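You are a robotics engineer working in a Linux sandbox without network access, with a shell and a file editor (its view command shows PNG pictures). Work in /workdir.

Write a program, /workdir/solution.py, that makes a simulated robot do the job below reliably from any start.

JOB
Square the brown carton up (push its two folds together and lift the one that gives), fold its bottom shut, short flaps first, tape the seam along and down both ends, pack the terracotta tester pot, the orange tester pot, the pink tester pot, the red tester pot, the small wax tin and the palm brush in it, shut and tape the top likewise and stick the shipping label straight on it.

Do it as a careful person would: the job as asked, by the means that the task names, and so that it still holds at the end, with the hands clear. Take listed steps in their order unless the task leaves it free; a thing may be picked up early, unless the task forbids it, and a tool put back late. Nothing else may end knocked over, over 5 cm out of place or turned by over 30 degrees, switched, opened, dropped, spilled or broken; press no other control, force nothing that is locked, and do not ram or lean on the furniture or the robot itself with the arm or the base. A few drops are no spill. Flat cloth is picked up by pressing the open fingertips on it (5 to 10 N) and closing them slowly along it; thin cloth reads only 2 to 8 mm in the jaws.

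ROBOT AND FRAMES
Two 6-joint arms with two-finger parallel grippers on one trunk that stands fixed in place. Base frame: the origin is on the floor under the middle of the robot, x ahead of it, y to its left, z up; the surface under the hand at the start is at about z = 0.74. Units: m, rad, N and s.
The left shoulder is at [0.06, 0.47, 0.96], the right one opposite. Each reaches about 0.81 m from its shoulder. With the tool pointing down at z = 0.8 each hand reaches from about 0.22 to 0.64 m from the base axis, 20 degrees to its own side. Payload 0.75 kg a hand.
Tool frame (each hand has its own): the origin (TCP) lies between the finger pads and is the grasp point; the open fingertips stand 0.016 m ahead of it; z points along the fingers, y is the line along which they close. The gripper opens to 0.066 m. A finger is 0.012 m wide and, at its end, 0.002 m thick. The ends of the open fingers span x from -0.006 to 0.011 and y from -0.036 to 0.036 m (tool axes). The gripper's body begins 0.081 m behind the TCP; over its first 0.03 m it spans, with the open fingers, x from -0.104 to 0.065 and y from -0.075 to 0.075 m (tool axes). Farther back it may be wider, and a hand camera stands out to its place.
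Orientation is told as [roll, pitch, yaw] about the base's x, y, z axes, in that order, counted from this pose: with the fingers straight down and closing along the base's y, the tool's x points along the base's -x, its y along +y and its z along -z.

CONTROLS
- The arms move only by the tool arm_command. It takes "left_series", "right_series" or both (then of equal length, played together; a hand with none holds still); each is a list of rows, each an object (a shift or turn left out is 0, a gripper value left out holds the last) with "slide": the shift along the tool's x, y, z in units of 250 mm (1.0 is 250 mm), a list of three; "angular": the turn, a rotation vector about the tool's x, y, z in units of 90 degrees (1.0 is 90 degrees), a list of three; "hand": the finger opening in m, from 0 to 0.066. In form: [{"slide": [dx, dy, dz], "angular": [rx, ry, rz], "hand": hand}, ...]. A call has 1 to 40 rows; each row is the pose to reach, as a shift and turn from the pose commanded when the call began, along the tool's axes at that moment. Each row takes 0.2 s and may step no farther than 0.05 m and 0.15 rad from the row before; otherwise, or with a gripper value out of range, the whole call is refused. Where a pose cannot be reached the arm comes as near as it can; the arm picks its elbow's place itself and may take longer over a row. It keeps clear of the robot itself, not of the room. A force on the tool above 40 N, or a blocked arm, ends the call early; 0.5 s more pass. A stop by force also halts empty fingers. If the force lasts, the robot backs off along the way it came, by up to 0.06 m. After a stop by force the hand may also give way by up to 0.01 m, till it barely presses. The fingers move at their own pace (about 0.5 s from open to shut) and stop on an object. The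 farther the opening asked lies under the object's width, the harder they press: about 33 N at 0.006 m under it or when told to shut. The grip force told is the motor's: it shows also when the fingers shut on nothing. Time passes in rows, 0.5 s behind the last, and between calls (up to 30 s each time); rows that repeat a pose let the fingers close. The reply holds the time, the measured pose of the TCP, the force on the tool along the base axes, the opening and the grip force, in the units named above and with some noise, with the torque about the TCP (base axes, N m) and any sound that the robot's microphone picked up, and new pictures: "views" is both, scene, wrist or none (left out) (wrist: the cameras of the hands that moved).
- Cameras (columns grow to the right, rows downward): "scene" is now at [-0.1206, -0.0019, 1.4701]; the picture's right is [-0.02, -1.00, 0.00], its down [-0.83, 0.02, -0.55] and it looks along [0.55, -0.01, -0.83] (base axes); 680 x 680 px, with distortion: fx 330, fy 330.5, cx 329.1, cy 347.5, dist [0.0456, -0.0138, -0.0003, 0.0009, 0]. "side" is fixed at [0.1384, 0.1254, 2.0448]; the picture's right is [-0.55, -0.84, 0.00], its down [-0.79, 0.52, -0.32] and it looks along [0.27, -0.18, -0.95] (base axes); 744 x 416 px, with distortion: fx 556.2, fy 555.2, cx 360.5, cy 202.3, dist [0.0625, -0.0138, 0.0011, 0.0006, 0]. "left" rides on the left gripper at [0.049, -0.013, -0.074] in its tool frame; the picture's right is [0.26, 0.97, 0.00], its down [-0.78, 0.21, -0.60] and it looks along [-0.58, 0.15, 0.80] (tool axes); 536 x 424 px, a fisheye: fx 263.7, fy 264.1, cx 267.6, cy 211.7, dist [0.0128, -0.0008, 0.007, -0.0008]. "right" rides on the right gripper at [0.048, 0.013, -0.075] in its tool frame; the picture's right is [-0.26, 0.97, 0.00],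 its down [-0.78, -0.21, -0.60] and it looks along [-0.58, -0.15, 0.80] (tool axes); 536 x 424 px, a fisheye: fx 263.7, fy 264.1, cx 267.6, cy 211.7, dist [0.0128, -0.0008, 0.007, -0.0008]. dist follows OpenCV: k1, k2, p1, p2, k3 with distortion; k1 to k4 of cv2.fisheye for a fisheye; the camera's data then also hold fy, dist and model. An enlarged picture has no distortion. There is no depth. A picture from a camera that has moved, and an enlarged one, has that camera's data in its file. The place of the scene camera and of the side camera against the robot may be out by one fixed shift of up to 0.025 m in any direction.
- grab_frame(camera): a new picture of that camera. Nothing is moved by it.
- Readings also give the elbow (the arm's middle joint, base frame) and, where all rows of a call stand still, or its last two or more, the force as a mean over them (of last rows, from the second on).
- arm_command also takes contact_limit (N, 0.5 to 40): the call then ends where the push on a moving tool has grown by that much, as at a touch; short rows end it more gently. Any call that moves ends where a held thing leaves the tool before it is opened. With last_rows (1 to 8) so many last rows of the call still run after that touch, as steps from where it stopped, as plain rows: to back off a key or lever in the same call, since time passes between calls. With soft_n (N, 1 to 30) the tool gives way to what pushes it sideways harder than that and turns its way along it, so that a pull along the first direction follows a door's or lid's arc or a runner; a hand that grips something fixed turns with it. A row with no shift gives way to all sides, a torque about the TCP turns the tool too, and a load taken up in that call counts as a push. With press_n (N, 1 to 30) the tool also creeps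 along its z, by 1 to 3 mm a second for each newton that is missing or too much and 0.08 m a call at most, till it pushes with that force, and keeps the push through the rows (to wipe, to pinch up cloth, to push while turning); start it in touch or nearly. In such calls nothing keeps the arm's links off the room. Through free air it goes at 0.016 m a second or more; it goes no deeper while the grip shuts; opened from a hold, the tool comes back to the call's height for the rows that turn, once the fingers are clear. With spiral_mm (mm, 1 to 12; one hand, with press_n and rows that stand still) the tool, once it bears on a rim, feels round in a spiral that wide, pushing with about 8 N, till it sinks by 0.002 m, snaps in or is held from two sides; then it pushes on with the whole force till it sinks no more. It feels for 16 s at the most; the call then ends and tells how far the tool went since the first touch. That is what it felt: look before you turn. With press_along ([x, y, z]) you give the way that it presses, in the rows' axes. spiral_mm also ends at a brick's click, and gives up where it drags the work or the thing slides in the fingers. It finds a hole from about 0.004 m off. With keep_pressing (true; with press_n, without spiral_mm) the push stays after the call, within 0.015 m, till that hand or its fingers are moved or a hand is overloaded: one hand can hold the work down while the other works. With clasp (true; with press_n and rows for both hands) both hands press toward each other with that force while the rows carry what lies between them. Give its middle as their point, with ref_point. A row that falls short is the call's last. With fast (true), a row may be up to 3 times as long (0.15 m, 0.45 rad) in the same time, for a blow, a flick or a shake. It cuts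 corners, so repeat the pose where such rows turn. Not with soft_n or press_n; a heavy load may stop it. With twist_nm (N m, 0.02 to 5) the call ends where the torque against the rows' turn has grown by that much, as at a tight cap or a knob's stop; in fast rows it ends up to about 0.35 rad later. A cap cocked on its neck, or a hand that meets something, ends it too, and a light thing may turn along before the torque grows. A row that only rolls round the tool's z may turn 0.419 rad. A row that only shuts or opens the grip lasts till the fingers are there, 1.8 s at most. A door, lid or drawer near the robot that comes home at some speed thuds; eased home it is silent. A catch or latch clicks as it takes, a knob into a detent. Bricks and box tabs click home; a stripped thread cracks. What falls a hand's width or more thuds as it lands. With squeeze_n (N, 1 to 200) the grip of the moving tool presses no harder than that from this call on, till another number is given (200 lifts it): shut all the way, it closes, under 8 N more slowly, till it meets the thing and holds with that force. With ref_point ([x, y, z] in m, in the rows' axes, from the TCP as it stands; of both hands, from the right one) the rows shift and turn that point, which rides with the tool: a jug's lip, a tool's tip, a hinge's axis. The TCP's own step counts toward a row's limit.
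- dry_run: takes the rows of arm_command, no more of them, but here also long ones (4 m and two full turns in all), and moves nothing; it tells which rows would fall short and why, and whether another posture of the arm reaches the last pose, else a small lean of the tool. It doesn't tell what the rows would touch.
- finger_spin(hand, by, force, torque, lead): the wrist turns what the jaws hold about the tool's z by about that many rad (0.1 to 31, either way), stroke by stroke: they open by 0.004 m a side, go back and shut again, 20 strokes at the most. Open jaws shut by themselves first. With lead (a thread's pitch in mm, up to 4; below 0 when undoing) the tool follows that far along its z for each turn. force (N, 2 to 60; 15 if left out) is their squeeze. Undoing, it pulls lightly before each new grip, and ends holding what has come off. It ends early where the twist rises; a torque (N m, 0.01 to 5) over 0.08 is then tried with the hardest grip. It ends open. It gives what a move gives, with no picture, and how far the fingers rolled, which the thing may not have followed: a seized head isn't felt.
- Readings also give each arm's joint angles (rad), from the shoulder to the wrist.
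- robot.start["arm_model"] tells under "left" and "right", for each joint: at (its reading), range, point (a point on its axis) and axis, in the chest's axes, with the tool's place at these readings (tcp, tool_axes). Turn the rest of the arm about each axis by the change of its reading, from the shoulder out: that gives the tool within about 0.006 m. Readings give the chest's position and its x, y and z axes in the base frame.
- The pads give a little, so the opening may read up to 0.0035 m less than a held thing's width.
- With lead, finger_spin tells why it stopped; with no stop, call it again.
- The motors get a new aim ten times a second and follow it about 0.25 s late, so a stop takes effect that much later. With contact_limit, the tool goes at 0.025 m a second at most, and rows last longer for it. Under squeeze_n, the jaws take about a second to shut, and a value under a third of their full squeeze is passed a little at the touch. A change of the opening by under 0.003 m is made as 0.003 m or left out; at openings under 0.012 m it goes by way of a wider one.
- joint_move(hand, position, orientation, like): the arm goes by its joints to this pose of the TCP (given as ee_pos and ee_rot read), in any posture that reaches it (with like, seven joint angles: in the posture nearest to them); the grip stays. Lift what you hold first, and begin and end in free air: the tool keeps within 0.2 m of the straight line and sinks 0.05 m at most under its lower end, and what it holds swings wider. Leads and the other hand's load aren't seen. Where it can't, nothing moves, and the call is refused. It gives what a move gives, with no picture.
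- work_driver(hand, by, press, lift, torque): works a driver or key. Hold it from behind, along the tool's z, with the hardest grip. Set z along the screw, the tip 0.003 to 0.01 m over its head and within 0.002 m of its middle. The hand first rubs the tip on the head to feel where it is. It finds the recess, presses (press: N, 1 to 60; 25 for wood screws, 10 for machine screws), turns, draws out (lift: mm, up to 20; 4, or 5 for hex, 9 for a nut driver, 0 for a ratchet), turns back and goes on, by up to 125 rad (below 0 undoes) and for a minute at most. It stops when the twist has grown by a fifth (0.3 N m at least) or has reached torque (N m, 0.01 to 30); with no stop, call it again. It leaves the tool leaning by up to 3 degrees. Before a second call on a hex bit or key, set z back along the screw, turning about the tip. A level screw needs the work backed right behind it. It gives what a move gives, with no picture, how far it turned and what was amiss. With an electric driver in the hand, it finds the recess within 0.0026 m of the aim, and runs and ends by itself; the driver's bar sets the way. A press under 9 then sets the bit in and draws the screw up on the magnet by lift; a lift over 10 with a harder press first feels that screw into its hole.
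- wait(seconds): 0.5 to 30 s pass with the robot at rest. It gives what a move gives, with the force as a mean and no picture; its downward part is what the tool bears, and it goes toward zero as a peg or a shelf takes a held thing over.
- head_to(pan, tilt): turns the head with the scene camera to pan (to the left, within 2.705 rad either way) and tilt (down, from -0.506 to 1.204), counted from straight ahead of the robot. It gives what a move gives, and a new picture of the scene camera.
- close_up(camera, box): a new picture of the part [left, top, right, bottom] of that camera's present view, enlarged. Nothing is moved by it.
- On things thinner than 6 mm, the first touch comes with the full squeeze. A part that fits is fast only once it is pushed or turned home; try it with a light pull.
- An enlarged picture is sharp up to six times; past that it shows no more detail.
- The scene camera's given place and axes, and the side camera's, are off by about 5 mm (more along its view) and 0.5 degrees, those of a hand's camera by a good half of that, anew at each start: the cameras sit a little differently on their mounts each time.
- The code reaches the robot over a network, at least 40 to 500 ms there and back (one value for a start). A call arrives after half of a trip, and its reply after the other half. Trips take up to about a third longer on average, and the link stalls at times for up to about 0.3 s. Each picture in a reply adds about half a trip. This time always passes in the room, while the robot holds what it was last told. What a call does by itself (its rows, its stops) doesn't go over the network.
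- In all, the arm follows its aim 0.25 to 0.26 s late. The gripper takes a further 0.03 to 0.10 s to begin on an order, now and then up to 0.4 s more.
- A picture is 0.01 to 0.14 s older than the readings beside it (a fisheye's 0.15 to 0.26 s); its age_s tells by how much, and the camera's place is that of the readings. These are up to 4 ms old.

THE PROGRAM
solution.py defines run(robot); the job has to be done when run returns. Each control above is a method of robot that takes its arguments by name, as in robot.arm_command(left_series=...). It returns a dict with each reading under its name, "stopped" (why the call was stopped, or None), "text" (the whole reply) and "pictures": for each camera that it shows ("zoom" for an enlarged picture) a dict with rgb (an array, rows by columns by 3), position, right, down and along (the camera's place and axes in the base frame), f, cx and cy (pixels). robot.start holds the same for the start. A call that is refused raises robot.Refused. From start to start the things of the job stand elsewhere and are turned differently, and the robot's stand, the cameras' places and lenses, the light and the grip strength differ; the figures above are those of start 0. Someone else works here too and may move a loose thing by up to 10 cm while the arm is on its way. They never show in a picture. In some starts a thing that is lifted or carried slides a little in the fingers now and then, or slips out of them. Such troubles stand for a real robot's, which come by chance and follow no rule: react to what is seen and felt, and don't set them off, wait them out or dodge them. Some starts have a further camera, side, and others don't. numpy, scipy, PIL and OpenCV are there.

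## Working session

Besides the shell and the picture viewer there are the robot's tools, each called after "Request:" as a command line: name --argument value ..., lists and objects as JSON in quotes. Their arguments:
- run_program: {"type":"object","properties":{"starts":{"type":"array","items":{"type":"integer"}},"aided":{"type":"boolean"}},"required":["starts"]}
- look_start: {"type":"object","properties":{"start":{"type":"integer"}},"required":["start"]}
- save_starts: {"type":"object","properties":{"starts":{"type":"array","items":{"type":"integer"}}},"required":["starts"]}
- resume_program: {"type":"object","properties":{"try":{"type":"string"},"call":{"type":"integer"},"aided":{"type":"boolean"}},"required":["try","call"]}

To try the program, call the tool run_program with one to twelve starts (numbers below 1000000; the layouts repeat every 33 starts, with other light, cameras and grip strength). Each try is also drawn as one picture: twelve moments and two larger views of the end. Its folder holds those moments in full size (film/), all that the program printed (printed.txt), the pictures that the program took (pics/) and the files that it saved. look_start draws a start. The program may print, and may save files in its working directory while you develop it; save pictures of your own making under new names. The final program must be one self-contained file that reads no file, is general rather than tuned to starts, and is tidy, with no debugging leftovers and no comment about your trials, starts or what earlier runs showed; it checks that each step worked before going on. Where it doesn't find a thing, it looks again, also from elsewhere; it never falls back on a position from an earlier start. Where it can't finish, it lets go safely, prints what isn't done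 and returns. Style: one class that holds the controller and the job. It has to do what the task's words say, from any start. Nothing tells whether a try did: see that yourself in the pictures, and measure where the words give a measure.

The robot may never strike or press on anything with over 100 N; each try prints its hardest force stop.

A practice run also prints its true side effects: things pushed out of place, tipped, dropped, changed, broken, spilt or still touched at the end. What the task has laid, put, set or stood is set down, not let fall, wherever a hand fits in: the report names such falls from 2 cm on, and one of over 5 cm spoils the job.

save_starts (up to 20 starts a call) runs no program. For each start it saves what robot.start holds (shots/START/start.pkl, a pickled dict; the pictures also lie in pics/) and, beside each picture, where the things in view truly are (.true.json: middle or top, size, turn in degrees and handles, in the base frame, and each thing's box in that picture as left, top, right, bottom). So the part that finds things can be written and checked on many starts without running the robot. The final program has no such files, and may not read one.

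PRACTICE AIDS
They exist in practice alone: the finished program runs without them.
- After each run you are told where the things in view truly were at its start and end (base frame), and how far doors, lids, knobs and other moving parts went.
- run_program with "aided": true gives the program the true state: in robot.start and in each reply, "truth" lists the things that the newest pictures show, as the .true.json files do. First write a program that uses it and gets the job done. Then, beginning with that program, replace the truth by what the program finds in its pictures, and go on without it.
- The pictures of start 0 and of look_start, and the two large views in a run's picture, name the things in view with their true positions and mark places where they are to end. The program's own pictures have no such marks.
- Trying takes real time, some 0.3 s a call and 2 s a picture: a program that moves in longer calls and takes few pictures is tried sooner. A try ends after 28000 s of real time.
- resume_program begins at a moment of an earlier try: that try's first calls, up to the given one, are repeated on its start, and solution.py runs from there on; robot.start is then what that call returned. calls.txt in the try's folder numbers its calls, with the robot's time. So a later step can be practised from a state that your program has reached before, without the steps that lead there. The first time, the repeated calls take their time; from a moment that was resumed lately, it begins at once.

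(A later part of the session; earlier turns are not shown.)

```bash
cd /workdir; cat src/25_fit.py src/30_ctrl.py
```

```text
# ---------------------------------------------------------------------- fitting models to pictures
# A model is a list of convex parts (points, colour); later parts cover earlier ones.

def cylinder(radius, low, high, middle=(0.0, 0.0)):
    return np.array([(middle[0] + radius * cos(a), middle[1] + radius * sin(a), z) for a in range(0, 360, 15) for z in (low, high)])


def cuboid(*spans):
    return np.array(list(itertools.product(*spans)))


def placed(parts, p, R):
    return [(p + points @ R.T, colour) for points, colour in parts]


def flat_parts(place):
    half, rim = (LENGTH + WIDTH) / 2, HEIGHT / 2 + FLAP
    layers = [cuboid((-half, -0.03), (-rim, rim), (0, 2 * CARD)), cuboid((-0.03, half), (-rim, rim), (CARD, FLAT_TOP))]
    return placed([(points, "card") for points in layers], level_of(place, TABLE), turn(Z, place[2]))


def carton_parts(skew, upper, lower):
    """Walls that lean by skew, and the flaps (near, right, far, left) at both ends, turned inward by their angles."""
    corners = [vec(along * (LENGTH / 2 + CARD) + across * WIDTH / 2 * sin(skew), across * (WIDTH / 2 * cos(skew) + CARD), 0)
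               for along, across in ((-1, -1), (1, -1), (1, 1), (-1, 1))]
    parts = []
    for a, b, *angles in zip(corners, corners[1:] + corners[:1], upper, lower):
        way = unit(b - a)
        inward = np.cross(Z, way)
        parts.append(np.array([corner + up * HEIGHT / 2 * Z for corner in (a, b) for up in (-1, 1)]))
        for up, angle in zip((1, -1), angles):
            out, under = up * Z * cos(angle) + inward * sin(angle), inward * cos(angle) - up * Z * sin(angle)
            parts.append(np.array([corner + up * HEIGHT / 2 * Z + CARD / 2 * (inward + side * under) + reach * out
                                   for corner in (a + 0.005 * way, b - 0.005 * way) for reach in (0, FLAP) for side in (-1, 1)]))
    return [(points, "card") for points in parts]


def thing_parts(name, middle, axis, eye):
    """A thing whose axis points from its foot to its top, as it is seen from a place."""
    parts = [(cylinder(*shape), colour) for *shape, colour in THINGS[name].rings]
    return placed(parts if axis @ (eye - middle) > 0 else parts[::-1], middle - THINGS[name].height / 2 * axis, frame(axis, X + 0.1 * Y + 0.2 * Z))


def gun_parts(roller, G):
    return placed([(cylinder(ROLLER, -0.026, 0.026), "any"), (cylinder(ROLLER, 0.026, 0.026), "black"),
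                   (cuboid((-0.294, -0.169), (0.0245, 0.0445), (-0.016, 0.016)), "red"),
                   (cylinder(0.054, -0.024, 0.024, GUN_ROLL), "tape"), (cylinder(0.038, 0.024, 0.024, GUN_ROLL), "red")], roller, G)


def label_parts(middle, yaw):
    return placed([(cuboid(*(np.outer(LABEL, (-0.5, 0.5))), (0,)), "paper")], middle, turn(Z, yaw))


def feeder_parts(place):
    middle = level_of(place, LABEL_LEVEL)
    return placed([(cuboid(*FEEDER), "dark")], middle, turn(Z, place[2])) + label_parts(middle, place[2])


def gun_pose(place):
    """The roller's middle and the axes of the gun that lies with the middle of its grip and its heading as given."""
    G = turn(Z, place[2])
    return level_of(place, GUN_LEVEL) - G @ (GUN_GRIP * (1, 1, 0)), G


def arm_parts(hand, q, opening):
    """The hand and the links of an arm, a little larger than they are."""
    p, R, joints, _ = arm_chain(hand, q)
    parts = [cuboid(*(np.array(part) + (-0.006, 0.006))) for part in HAND_PARTS + HAND_STRUTS]
    parts += [np.r_[cuboid((-0.005, 0.014), side * (opening / 2 + vec(-0.004, 0.008)), (0.021,)),
                    cuboid((-0.033, 0.033), side * (opening / 2 + vec(-0.004, 0.032)), (-0.05, -0.085))] for side in (-1, 1)]
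    ball = cuboid(*[(-0.042, 0.042)] * 3)
    links = [(np.r_[a + ball, b + ball], "any") for a, b in zip(joints[1:3], joints[2:4])]
    return placed([(points, "any") for points in parts], p, R) + links


def top_view(view, middle, size, step, hidden=()):
    """What a camera in the view's place would see straight down: where each colour shows, a half where that is unknown."""
    grid = level_grid(middle[0] - size / 2, middle[0] + size / 2, middle[1] - size / 2, middle[1] + size / 2, middle[2], step)
    corner = (view["p"] - grid[0, 0]) / step
    top = {"p": view["p"], "R": np.stack([Y, X, -Z], axis=1), "f": corner[2], "cx": corner[1], "cy": corner[0], "grid": grid, "step": step}
    tone = (sample(smooth(view), project(view, grid)) + 1) / view["table"]
    known = top["known"] = np.isfinite(tone[..., 0]) & ((grid - view["p"]) @ view["R"][:, 2] > 0)
    for mask in painted(top, hidden).values():
        known &= mask == 0
    tone = np.nan_to_num(tone, nan=1.0)
    total = tone.sum(axis=-1)
    light, warm, green = total / 3, (tone[..., 0] - tone[..., 2]) / total, (1.5 * tone[..., 1]) / total - 0.5
    bare = light[known & (np.abs(warm) < 0.05) & (light > 0.5) & (light < 1.5)]
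    top["tones"] = np.stack([light / (np.percentile(bare, 70) if len(bare) > known.size / 20 else 1.0), warm, green], axis=-1)
    top["seen"] = {colour: np.where(known, cv2.inRange(top["tones"], *np.array(ranges, float).T) / 255, 0.5).astype(np.float32)
                   for colour, ranges in COLOURS.items()}
    return top


def painted(top, parts):
    """For each colour of a model, the mask of where it shows in a top view."""
    colours = sorted({colour for _, colour in parts})
    labels = np.zeros(top["known"].shape, np.uint8)
    for points, colour in parts:
        below = np.c_[points[:, :2], np.minimum(points[:, 2], top["p"][2] - 0.01)]
        outline = cv2.convexHull(np.clip(16 * project(top, below), -3e5, 3e5).astype(np.int32))
        cv2.fillConvexPoly(labels, outline, colours.index(colour) + 1, shift=4)
    return {colour: (labels == k + 1).astype(np.float32) for k, colour in enumerate(colours)}


def weighted(top, parts, known=1.0):
    """For each telling colour of a model, weights that set where it should show against a band round that."""
    masks = painted(top, parts)
    telling, weights = 1 - masks.pop("any", 0), {}
    reach = np.ones((2 * int(0.012 / top["step"]) + 1,) * 2)
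    area = max(sum(np.sum(mask * known) for mask in masks.values()), sum(mask.sum() for mask in masks.values()) / 3, 1)
    for colour, mask in masks.items():
        inside, band = known * mask, known * (telling * cv2.dilate(mask, reach) - mask)
        weights[colour] = (inside - band * inside.sum() / (band.sum() + 1)) / area
    return weights


def agreement(top, parts):
    """How well the visible part of a model agrees with a top view: 1 at best, 0 where nothing stands out."""
    return sum(np.sum(top["seen"][colour] * weight) for colour, weight in weighted(top, parts, top["known"]).items())


def search(top, model, guesses, likely=1.0):
    """Shifts each guess (x and y first) to where it agrees best with a top view; gives the best score and its guess."""
    found = []
    for guess in guesses:
        anchor = np.round((guess[:2] - top["grid"][0, 0, :2]) / top["step"]).astype(int)
        score = likely * sum(cv2.filter2D(top["seen"][colour], -1, weight, anchor=anchor[::-1].tolist(), borderType=cv2.BORDER_REPLICATE)
                             for colour, weight in weighted(top, model(guess)).items())
        found.append((score.max(), np.r_[top["grid"].reshape(-1, 3)[score.argmax(), :2], guess[2:]]))
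    return max(found, key=lambda entry: entry[0])


def fit(tops, model, guess, spread, blurs=(8, 6, 4, 4, 3, 2, 2)):
    """Refines a model's parameters on top views, from coarse to fine; spread is how far each may be off."""
    colours = sorted({colour for _, colour in model(guess)} & set(COLOURS))

    def flatten(pictures, blur):
        return np.concatenate([cv2.GaussianBlur(cv2.resize(picture[colour] * top["known"], None, fx=1 / blur, fy=1 / blur,
                                                           interpolation=cv2.INTER_AREA), (0, 0), 0.8).ravel()
                               for top, picture in zip(tops, pictures) for colour in colours])

    def drawn(x, blur):
        parts = model(guess + x * spread)
        return flatten([painted(top, parts) for top in tops], blur)

    x, spread = np.zeros(len(guess)), np.array(spread)
    for blur in blurs:
        slopes = np.array([drawn(x + d, blur) - drawn(x - d, blur) for d in 0.1 * np.eye(len(x))]) / 0.2
        miss = drawn(x, blur) - flatten([top["seen"] for top in tops], blur)
        x -= np.linalg.solve(slopes @ slopes.T + np.eye(len(x)), slopes @ miss + x)
    return guess + x * spread, np.mean([agreement(top, model(guess + x * spread)) for top in tops])


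def find_flat(view):
    """The flat carton's middle and the heading from its low fold to its raised one; None if it isn't in view."""
    middle = vec(0.5, -0.2, TABLE + 0.01)
    score, place = search(top_view(view, middle, 1.2, 0.005), flat_parts, [vec(*middle[:2], yaw) for yaw in range(-180, 0, 5)])
    place, quality = fit([top_view(view, level_of(place, middle[2]), 0.52, 0.0013)], flat_parts, place, (0.02, 0.02, 8))
    axes, along, across = turn(Z, place[2]), np.arange(-0.05, 0.0501, 0.001), np.r_[-0.12:-0.06:0.005, 0.06:0.12:0.005]
    strips = level_of(place, TABLE + FLAT_TOP) + along[:, None, None] * axes[:, 0] + across[None, :, None] * axes[:, 1]
    light = np.nan_to_num(sample(smooth(view), project(view, strips))).sum(axis=-1).mean(axis=1)
    slots = cv2.blur(light[None], (25, 1))[0] - cv2.blur(light[None], (5, 1))[0]
    place[2] += 180 * (slots[along > 0.02].max() > slots[along < -0.02].max())
    return place if quality > 0.6 else None

class CartonJob:
    """The controller of the two arms and the steps of the job."""

    def __init__(self, robot):
        self.robot = robot
        self.now = robot.start
        self.errors = dict.fromkeys(CAMERAS, Errors(np.zeros(6), np.zeros(6), np.zeros(3)))
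        self.aim = {hand: self.pose(hand) for hand in HANDS}
        self.sent = dict(self.aim)
        self.q = {hand: self.joints(hand) for hand in HANDS}
        self.way = {hand: np.zeros(6) for hand in HANDS}
        self.push = {hand: np.zeros(3) for hand in HANDS}
        self.trim = {hand: np.zeros(3) for hand in HANDS}
        self.contact = dict.fromkeys(HANDS, TIP)
        self.heard, self.tables, self.lens = [], {}, None
        self.things, self.packed, self.carried = {}, [], None
        self.flat = self.gun = self.label = self.in_hand = self.rim = self.axis = None

    # ------------------------------------------------------------------ moving

    def call(self, name, **arguments):
        reply = getattr(self.robot, name)(**arguments)
        if "left_ee_pos" in reply:
            self.now = reply
        for line in reply["text"].splitlines():
            self.heard += line[7:].split(", ") if line.startswith("heard: ") else []
        return reply

    def take_hold(self):
        """Commands each hand to where it is, so that the commanded pose is known."""
        for hand in HANDS:
            self.start_afresh(hand)
            self.set_joints(hand)

    def start_afresh(self, hand):
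        self.aim[hand], self.sent[hand] = self.pose(hand), self.read_pose(hand)
        self.q[hand] = self.joints(hand) + self.errors[hand].joints
        self.way[hand], self.push[hand], self.trim[hand] = np.zeros(6), np.zeros(3), np.zeros(3)

    def joints(self, hand):
        return np.delete(self.now[hand + "_joint angles"], 2) * JOINT_SIGN[hand]

    def read_pose(self, hand):
        angles = self.now[hand + "_ee_rot"]
        return vec(*self.now[hand + "_ee_pos"]), Rotation.from_euler("xyz", angles).as_matrix() @ TOOL_DOWN

    def pose(self, hand):
        """Where the TCP truly is."""
        return corrected(hand, self.joints(hand), self.errors[hand], *self.read_pose(hand))

    def pose_at(self, hand, q):
        p, R = arm_chain(hand, q)[:2]
        return p + self.errors[hand].base, R

    def postures(self, hand, p, R):
        return postures(hand, p - self.errors[hand].base, R)

    def opening(self, hand):
        return self.now[hand + "_opening"]

    def held_back(self, hand):
        """How far the tool's working point rests from where it was sent."""
        (p, R), (aim_p, aim_R) = self.pose(hand), self.aim[hand]
        return p - aim_p + (R - aim_R) @ self.contact[hand]

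    def rows_for(self, paths, speed, spin):
        """Cuts the hands' waypoints (place, axes, opening, push; None keeps) into rows that are played together."""
        rows = {hand: [] for hand in paths}
        at = {hand: (*self.aim[hand], None, self.push[hand]) for hand in paths}
        for points in zip(*paths.values()):
            legs, count = {}, 1
            for hand, point in zip(paths, points):
                p, R, opening, push = (*point, None, None)[:4]
                p = at[hand][0] if p is None else np.asarray(p, float)
                R = at[hand][1] if R is None else R
                push = at[hand][3] if push is None else push + np.zeros(3)
                legs[hand] = (p - at[hand][0], rotvec(at[hand][1].T @ R), opening, push - at[hand][3])
                count = max(count, np.linalg.norm(legs[hand][0]) / min(0.2 * speed, 0.034),
                            np.linalg.norm(legs[hand][1]) / min(0.2 * spin, 0.105), np.linalg.norm(legs[hand][3]) / 2)
            count = int(np.ceil(count - 1e-6))
            for hand, (shift, twist, opening, more) in legs.items():
                p, R, _, push = at[hand]
                rows[hand] += [(p + t * shift, R @ Rotation.from_rotvec(t * twist).as_matrix(), opening, push + t * more)
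                               for t in np.linspace(0, 1, count + 1)[1:]]
                at[hand] = rows[hand][-1]
        return rows

    def led_rows(self, hand, rows):
        """The rows, each with the pose to command so that the lagging joints arrive there, the joints' way and their angles."""
        q, way, led = self.q[hand], self.way[hand], []
        for p, R, opening, push, *given in rows:
            nxt = given[0] if given else eased_joints(hand, p + self.trim[hand] - self.errors[hand].base, R, q)
            if joint_margin(nxt) < min(0.01, joint_margin(q)):
                raise RuntimeError(f"the {hand} hand can't reach {np.round(p, 3)}")
            way, q = np.clip(way + (nxt - q) / 0.002, -1, 1), nxt
            ask = q - self.errors[hand].joints - joint_lag(hand, q, way, -push, self.contact[hand])
            led.append(Row(arm_chain(hand, ask)[:2], (p, R), opening, push, way, q))
        return led

    def short_rows(self, led):
        """Splits the rows that step farther than the robot allows."""
        short = {hand: [] for hand in led}
        for rows in zip(*led.values()):
            froms = [short[hand][-1].sent if short[hand] else self.sent[hand] for hand in led]
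            count = int(max(steps_between(start, row.sent, 0.048, 0.145) for start, row in zip(froms, rows))) + 1
            for hand, start, row in zip(led, froms, rows):
                short[hand] += [row._replace(sent=between(start, row.sent, t)) for t in np.linspace(0, 1, count + 1)[1:]]
        return short

    def play(self, rows, **options):
        """Sends the rows; raises where the robot stops short."""
        led = self.short_rows({hand: self.led_rows(hand, rows[hand]) for hand in rows})
        while any(led.values()):
            count = min([40] + [k for hand in led for k, row in enumerate(led[hand][:40])
                                if np.linalg.norm(rotvec(self.sent[hand][1].T @ row.sent[1])) > 2.8])
            series = {}
            for hand in led:
                p, R = self.sent[hand]
                series[hand + "_series"] = [
                    {"slide": (R.T @ (row.sent[0] - p) / 0.25).tolist(), "angular": (rotvec(R.T @ row.sent[1]) / (np.pi / 2)).tolist(),
                     **({} if row.opening is None else {"hand": float(row.opening)})} for row in led[hand][:count]]
            reply = self.call("arm_command", **series, **options)
            for hand in led:
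                self.sent[hand], self.aim[hand], _, self.push[hand], self.way[hand], self.q[hand] = led[hand][:count][-1]
                del led[hand][:count]
            short = [hand for hand in led if f"{hand} hand out of reach" in reply["text"]
                     and steps_between(self.pose(hand), self.aim[hand], 0.015, 0.08) > 1]
            if reply["stopped"] or short:
                for hand in short or HANDS:
                    self.start_afresh(hand)
                raise RuntimeError(reply["stopped"] or f"the {short[0]} hand fell short")

    def follow(self, paths, speed=0.15, spin=0.5, rest=0, **options):
        rows = self.rows_for(paths, speed, spin)
        self.play({hand: series + series[-1:] * rest for hand, series in rows.items()}, **options)

    def make_up(self, *hands, most=0.02, axes=(1, 1, 1)):
        """Commands hands farther by as much as a load holds them back, until they let go of it."""
        for hand in hands:
            self.trim[hand] = np.clip(self.trim[hand] - np.clip(self.held_back(hand), -0.01, 0.01) * axes, -most, most)
        self.follow({hand: [(None, None)] for hand in hands}, rest=1)

    def ease(self, *hands):
        for hand in hands:
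            self.trim[hand] = np.zeros(3)

    def move(self, hand, p=None, R=None, opening=None, push=None, **options):
        self.follow({hand: [(p, R, opening, push)]}, **options)

    def shift(self, hand, by, **options):
        self.move(hand, self.aim[hand][0] + by, **options)

    def grip(self, hand, opening, **options):
        self.move(hand, opening=opening, rest=2, **options)

    def posture_for(self, hand, path):
        """The joint angles at a path's first waypoint from which the arm follows it best, and how well."""
        rated = [(min(path_margin(hand, q, path), 0.3) - 0.01 * np.abs(q - self.q[hand]).sum(), q)
                 for q in self.postures(hand, *path[0][:2])]
        return max(rated, key=lambda entry: entry[0], default=(-1.0, None))

    def best_of(self, hand, paths):
        return max(paths, key=lambda path: self.posture_for(hand, path)[0])

    def swing(self, paths, opening=None, speed=0.2, arch=0.0):
        """Takes hands through free air to the first waypoints of their paths, evenly in their joints."""
        for hand, path in paths.items():
            start, end = self.q[hand], self.posture_for(hand, path)[1]
            if joint_margin(end) < 0.01:
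                raise RuntimeError(f"the {hand} hand can't reach {np.round(path[0][0], 3)}")
            steps = []
            for t in np.linspace(0, 1, int(np.abs(end - start).max() / 0.08) + 2)[1:]:
                q = start + t * (end - start)
                p, R = self.pose_at(hand, q)
                sunk = self.aim[hand][0][2] + t * (path[0][0][2] - self.aim[hand][0][2]) + arch * sin(180 * t) - p[2]
                for raised in self.postures(hand, p + max(sunk, 0) * Z, R)[:1]:
                    q[:3] = raised[:3] if joint_margin(np.r_[raised[:3], q[3:]]) > 0.01 else q[:3]
                steps.append(q)
            self.lead_joints(hand, steps, opening, speed)
            self.set_joints(hand)

    def lead_joints(self, hand, steps, opening=None, speed=0.2, spin=0.6):
        """Leads an arm through joint angles; the forearm doesn't roll while the wrist passes its straight posture."""
        self.ease(hand)
        steps = np.array([self.q[hand], *steps])
        bend = steps[:, 4] - self.errors[hand].joints[4]
        if bend[0] * bend[-1] < 0:
            straight = np.abs(bend) < 0.2
            straight[[0, -1]] = False
            roll = np.interp(0, *(column[np.argsort(bend)] for column in (bend, steps[:, 3])))
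            steps[straight, 5] += steps[straight, 3] - roll
            steps[straight, 3] = roll
        rows = []
        for start, end in zip(steps, steps[1:]):
            count = max(steps_between(arm_chain(hand, start), arm_chain(hand, end), min(0.2 * speed, 0.034), min(0.2 * spin, 0.105)),
                        np.abs(end - start).max() / 0.2)
            rows += [(*self.pose_at(hand, q), opening, self.push[hand], q) for q in np.linspace(start, end, int(count) + 2)[1:]]
        self.play({hand: rows})

    def set_joints(self, hand):
        """Ends the drift that rows gather, by a joint move to the pose that is commanded already."""
        p, R = self.sent[hand]
        try:
            self.call("joint_move", hand=hand, position=p.tolist(),
                      like=np.insert((self.q[hand] - self.errors[hand].joints) * JOINT_SIGN[hand], 2, 0).tolist(),
                      orientation=Rotation.from_matrix(R @ TOOL_DOWN).as_euler("xyz").tolist())
        except self.robot.Refused:
            self.q[hand] = min(self.postures(hand, *self.aim[hand]), key=lambda q: np.abs(q - self.joints(hand)).sum(), default=self.q[hand])

    def approach(self, paths, opening=None, **options):
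        """Swings to the paths' first waypoints and follows the others."""
        self.swing(paths, opening)
        self.follow({hand: path[1:] for hand, path in paths.items()}, **options)
```

```bash
cd /workdir; cat src/40_look.py src/45_carry.py
```

```text
    # ------------------------------------------------------------------ looking

    def view_of(self, camera, picture):
        view = dict(picture, camera=camera, q=self.joints(camera) if camera in HANDS else None, table=self.tables.get(camera))
        return set_place(view, self.errors)

    def look(self, camera):
        return self.view_of(camera, self.call("grab_frame", camera=camera)["pictures"][camera])

    def look_close(self, point, size):
        """An enlarged scene picture, about size wide at the point."""
        lens = set_place(self.lens, self.errors)
        middle, half = project(lens, point), lens["f"] * size / 2 / ((point - lens["p"]) @ lens["R"][:, 2])
        box = np.clip(np.r_[middle - half, middle + half], 0, lens["rgb"].shape[0]).astype(int)
        return self.view_of("scene", self.call("close_up", camera="scene", box=box.tolist())["pictures"]["zoom"])

    def turn_head(self, pan, tilt):
        self.lens = self.view_of("scene", self.call("head_to", pan=pan, tilt=tilt)["pictures"]["scene"])
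        self.lens["table"] = self.tables.setdefault("scene", table_colour(self.lens))
        return self.lens

    def park(self, *hands):
        self.swing({hand: [PARKED[hand]] for hand in hands or HANDS}, OPEN)

    def survey_poses(self, hand, middle, count):
        """Poses, as unlike each other as can be, from which the hand's camera sees the flat carton."""
        found = []
        for toward, tilt, roll in itertools.product(range(0, 360, 20), (5, 20, 35, 50), range(0, 360, 20)):
            sight = slant(heading(toward), tilt)
            R = frame(sight, heading(roll)) @ turn(Y, 22)
            p = middle - 0.36 * sight - R @ HAND_CAMERA
            wrist = p - WRIST_TO_TCP * R[:, 2]
            q = (postures(hand, p, R) + [None])[0]
            if p[2] > 0.88 and 0.25 < p[0] < 0.56 and 0.18 < wrist[0] < 0.56 and joint_margin(q) > 0.25 and q[4] > 0.37:
                if abs(q[3]) < 1.3 and abs(q[5]) < 2.2 and abs(wrist[1] + SHOULDER[hand][1]) > 0.3:
                    found.append((q * [2, 2, 2, 1, 1.5, 0.7], (p, R)))
        spots = np.array([spot for spot, _ in found])
        chosen = [int(np.linalg.norm(spots - spots.mean(axis=0), axis=1).argmin())]
        while len(chosen) < count:
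            chosen.append(int(np.linalg.norm(spots[:, None] - spots[chosen], axis=2).min(axis=1).argmax()))
        return [found[k][1] for k in sorted(chosen, key=lambda k: spots[k][5])]

    def survey(self):
        """Finds the flat carton and calibrates the arms and the cameras on it."""
        self.park()
        for pan, tilt in ((HEAD_PAN, HEAD_TILT), (0.2, 1.0), (-0.6, 0.9)):
            self.flat = find_flat(self.turn_head(pan, tilt))
            if self.flat is not None:
                break
        else:
            raise RuntimeError("the flat carton is not to be seen")
        if pan != HEAD_PAN:
            self.turn_head(HEAD_PAN, HEAD_TILT)
        views = [self.find_flat()]
        place = self.flat
        for hand in HANDS:
            for goal in self.survey_poses(hand, level_of(place, TABLE), 6):
                self.swing({hand: [goal]})
                views.append(self.look(hand))
            self.tables[hand] = np.median([table_colour(view) for view in views[-6:]], axis=0)
            self.park(hand)
        self.find_flat()
        if np.abs((self.flat - place) * (1, 1, 0.003)).max() > 0.003:
            raise RuntimeError("the flat carton was moved while it was measured")
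        self.flat, errors = calibrate([dict(view, table=table_colour(view)) for view in views], place)
        for hand in HANDS:
            self.q[hand] = self.q[hand] + errors[hand].joints - self.errors[hand].joints
        self.errors = errors
        self.aim = {hand: self.pose_at(hand, self.q[hand]) for hand in HANDS}

    # ------------------------------------------------------------------ finding things

    def arms(self):
        return [part for hand in HANDS for part in arm_parts(hand, self.joints(hand) + self.errors[hand].joints, self.opening(hand))]

    def find_flat(self):
        for size in (0.62, 1.3):
            view = self.look_close(level_of(self.flat, TABLE), size)
            place = find_flat(view)
            if place is not None:
                self.flat = place
                return view
        raise RuntimeError("the flat carton is not to be seen")

    def table_views(self, z):
        """Top views, at a level, of the table's left and right parts."""
        return [top_view(self.look_close(middle, 0.8), middle, 0.7, 0.002, self.arms()) for middle in (vec(0.5, 0.08, z), vec(0.5, -0.5, z))]

    def seek(self, tops, model, others, spread, size, least=0.45):
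        """Looks closely at the likeliest places of a model on the table, and strikes them off, till it fits at one. Gives the fit and its view."""
        def likeliest(top):
            on_table = np.minimum(cv2.blur(top["seen"]["table"] * top["known"], (int(size / top["step"]),) * 2) / 0.3, 1)
            return search(top, model, [np.r_[top["grid"].mean(axis=(0, 1))[:2], other] for other in others], on_table)

        for _ in range(4):
            score, guess = max(map(likeliest, tops), key=lambda entry: entry[0])
            middle = level_of(guess, tops[0]["grid"][0, 0, 2])
            close = top_view(self.look_close(middle, max(1.2 * size, 0.3)), middle, size, size / 300, self.arms())
            found, quality = fit([close], model, guess, spread)
            for top in tops:
                struck = sum(painted(top, model(guess)).values()) > 0
                for seen in top["seen"].values():
                    seen[struck] = 0
            if min(score + 0.1, quality) > least:
                return found, close
        return None, None

    def find_gun(self):
        found = self.seek(self.table_views(GUN_LEVEL), lambda x: gun_parts(*gun_pose(x)), range(-180, 180, 10), (0.01, 0.01, 6), 0.42)[0]
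        if found is None:
            raise RuntimeError("the tape gun is not to be seen")
        self.gun = found

    def find_label(self):
        found = self.seek(self.table_views(LABEL_LEVEL), feeder_parts, range(-80, 91, 10), (0.01, 0.01, 6), 0.26, 0.6)[0]
        if found is None:
            raise RuntimeError("the label is not to be seen")
        self.label = found

    def find_things(self):
        """Finds the things that are still to be packed."""
        tops, eye = self.table_views(TABLE + 0.04), set_place(self.lens, self.errors)["p"]
        missing, self.things = [name for name in THINGS if name not in self.packed], {}
        for name in list(missing):
            name = name if name not in PAINTS else next(name for name in missing if name in PAINTS)
            middle = TABLE + THINGS[name].height / 2
            place, top = self.seek(tops, lambda x: thing_parts(name, level_of(x, middle), Z, eye), [()], (0.01, 0.01), 0.14)
            if place is None:
                raise RuntimeError(f"the {name} is not to be seen")
            if name in PAINTS:
                paint = np.median(top["tones"][painted(top, thing_parts(name, level_of(place, middle), Z, eye)[-1:])["paint"] > 0], axis=0)
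                name = min(set(missing) & set(PAINTS), key=lambda name: np.linalg.norm(paint[1:] - PAINTS[name]))
            missing.remove(name)
            self.things[name] = level_of(place, TABLE)

    def find_box(self, upper, lower=None, lying=False):
        """Fits the box, with its flaps about at the given angles, or shut below. Gives its skew and its upper flaps' angles."""
        height = WIDTH / 2 + CARD if lying else HEIGHT / 2 + (FLAP if lower == 0 else 0.001)

        def model(x):
            parts = carton_parts(x[3], x[4:], [90 if lower is None else lower] * 4)
            level = height * cos(x[3]) if lying else height
            return placed(parts, level_of(x, TABLE + level), turn(Z, x[2]) @ turn(X, 90 * lying))

        middle = level_of(self.rim, TABLE + 1.4 * height)
        hidden, guess = self.arms() + gun_parts(*gun_pose(self.gun)), np.r_[middle[:2], bearing(self.axis), 0, upper]
        for size in (0.5, 0.8):
            view = self.look_close(middle, size)
            if size > 0.5:
                turns = [guess + yaw * np.eye(8)[2] for yaw in range(-48, 49, 6)]
                guess = search(top_view(view, middle, size, 0.004, hidden), model, turns)[1]
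            x, quality = fit([top_view(view, level_of(guess, middle[2]), 0.5, 0.0012, hidden)], model, guess,
                             [0.02, 0.02, 10, 15 if lying else 3] + [1 if angle == 90 else 8 for angle in upper],
                             (16, 12, 8, 8, 6, 4, 4, 3, 2, 2))
            self.quality = quality
            if quality > 0.7:
                self.rim, self.axis = level_of(x, TABLE + height + (not lying) * HEIGHT / 2), heading(x[2])
                return x[3], x[4:]
        raise RuntimeError("the carton isn't as it should be")

    # ------------------------------------------------------------------ moving the things

    def fixtures(self):
        """The label's feeder, the tape gun as it lies and the open box, as blocks."""
        (roller, G), ahead = gun_pose(self.gun), heading(self.label[2])
        found = [block(self.label + 0.014 * ahead, LABEL_LEVEL, 0, (0.072, 0.06), ahead), block(roller + G @ GUN_ROLL, 0.797, 0.054),
                 block(roller + G @ vec(-0.23, 0.0345, 0), 0.785, 0, (0.065, 0.011), G[:, 0]),
                 block(roller + G @ vec(-0.03, 0.015, 0), 0.795, 0.02, (0.03, 0), G @ heading(-27))]
        return found + ([] if self.rim is None else [block(self.rim, self.rim[2] + FLAP, CARD, (LENGTH / 2, WIDTH / 2), self.axis)])

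    def standing(self, name):
        return block(self.things[name], TABLE + THINGS[name].height, THINGS[name].width / 2)

    @staticmethod
    def holding(name, foot, R, up=0.0, opening=None):
        """A waypoint that has the pads at the grip of a thing which stands on a point."""
        return foot + (THINGS[name].grip[1] + up) * Z - R @ PAD, R, opening

    @staticmethod
    def gape(name):
        return min(OPEN, THINGS[name].width + 0.015)

    def grasp(self, hand, name, foot, tilt, rise):
        """The best axes of the tool, at a tilt, with which a hand can come down on a thing and lift it; None if there are none."""
        rated, others = [], self.fixtures() + [self.standing(other) for other in self.things if other != name]
        for aside in range(-180, 180, 6):
            R = leaning(bearing(foot - SHOULDER[hand]) + aside, tilt)
            path = [self.holding(name, foot, R, up) for up in (rise, 0)]
            reach = min((path_margin(hand, q, path) for q in postures(hand, *path[0][:2])[:1]), default=-1.0)
            points = hand_points(*path[1][:2], self.gape(name))
            room = clearance(points, others + [PLATFORM]) if reach > 0.03 else 0.0
            if room > 0.003:
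                rated.append((min(room, 0.02) / 0.02 + min(reach, 0.2) / 0.4 - abs(aside) / 400, R))
        return max(rated, key=lambda entry: entry[0], default=(0, None))[1]

    def pick(self, hand, name, R, rise):
        """Takes a thing by its grip, once the hand's camera has seen it there."""
        thing = THINGS[name]
        self.approach({hand: [self.holding(name, self.things[name], R, up) for up in (max(rise, 0.09), 0.06)]}, self.gape(name))
        self.make_up(hand)
        view, middle = self.look(hand), self.things[name] + thing.height / 2 * Z
        place, quality = fit([top_view(view, middle, 0.2, 0.0006)],
                             lambda x: thing_parts(name, level_of(x, middle[2]), Z, view["p"]), middle[:2], (0.01, 0.01), (12, 8, 6, 4, 3, 2))
        if quality < 0.35 or np.linalg.norm(place - middle[:2]) > 0.015:
            raise RuntimeError(f"the {name} is not where it was")
        foot = level_of(place, TABLE)
        self.follow({hand: [self.holding(name, foot, R, 0.035)]}, speed=0.08)
        self.make_up(hand)
        self.follow({hand: [self.holding(name, foot, R)]}, speed=0.06)
        self.grip(hand, 0.0, squeeze_n=22)
        if abs(self.opening(hand) - thing.grip[0]) > 0.008:
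            raise RuntimeError(f"the fingers missed the {name}")
        self.carried = (hand, name, foot, R)
        self.ease(hand)
        self.follow({hand: [self.holding(name, foot, R, 0.02)]}, speed=0.05)
        self.follow({hand: [self.holding(name, foot, R, rise)]}, speed=0.12)

    def put(self, hand, name, foot, R, rise):
        self.swing({hand: [self.holding(name, foot, R, up) for up in (rise, 0)]}, speed=0.15)
        self.make_up(hand)
        self.follow({hand: [self.holding(name, foot, R, 0.03)]}, speed=0.08)
        self.make_up(hand)
        self.follow({hand: [self.holding(name, foot, R, 0.002)]}, speed=0.04)
        if self.opening(hand) < 0.02:
            raise RuntimeError(f"the {name} was lost")
        self.grip(hand, THINGS[name].width + 0.009, squeeze_n=200)
        self.carried = None
        self.follow({hand: [self.holding(name, foot, R, rise)]}, speed=0.1)
        self.ease(hand)

    def free_spots(self, name, zones):
        """Places on the bare table, clear of zones, where a thing can stand."""
        others = self.fixtures() + [self.standing(other) for other in self.things if other != name]
        leftmost = max([self.label[1] + 0.03] + [place[1] for place in self.things.values()])
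        for top in self.table_views(TABLE):
            bare = cv2.blur(top["seen"]["table"], (33, 33))[::10, ::10] > 0.9
            for spot in top["grid"][::10, ::10][bare]:
                if 0.285 < spot[0] < 0.62 and spot[1] < leftmost and clearance(spot[None], zones) > 0 and clearance(spot[None], others) > 0.05:
                    yield spot

    def shift_thing(self, name, spots):
        """Sets a thing on the first of the spots that a hand can take it to."""
        ways = [(hand, tilt, self.grasp(hand, name, self.things[name], tilt, 0.09)) for hand in HANDS for tilt in (15, 30, 38, 46)]
        for spot, (hand, tilt, taking) in itertools.product(spots, ways):
            putting = None if taking is None else self.grasp(hand, name, spot, tilt, 0.09)
            if putting is not None:
                self.pick(hand, name, taking, 0.09)
                self.put(hand, name, spot, putting, 0.09)
                self.things[name] = spot
                return self.park(hand)
        raise RuntimeError(f"no hand can move the {name} aside")
```

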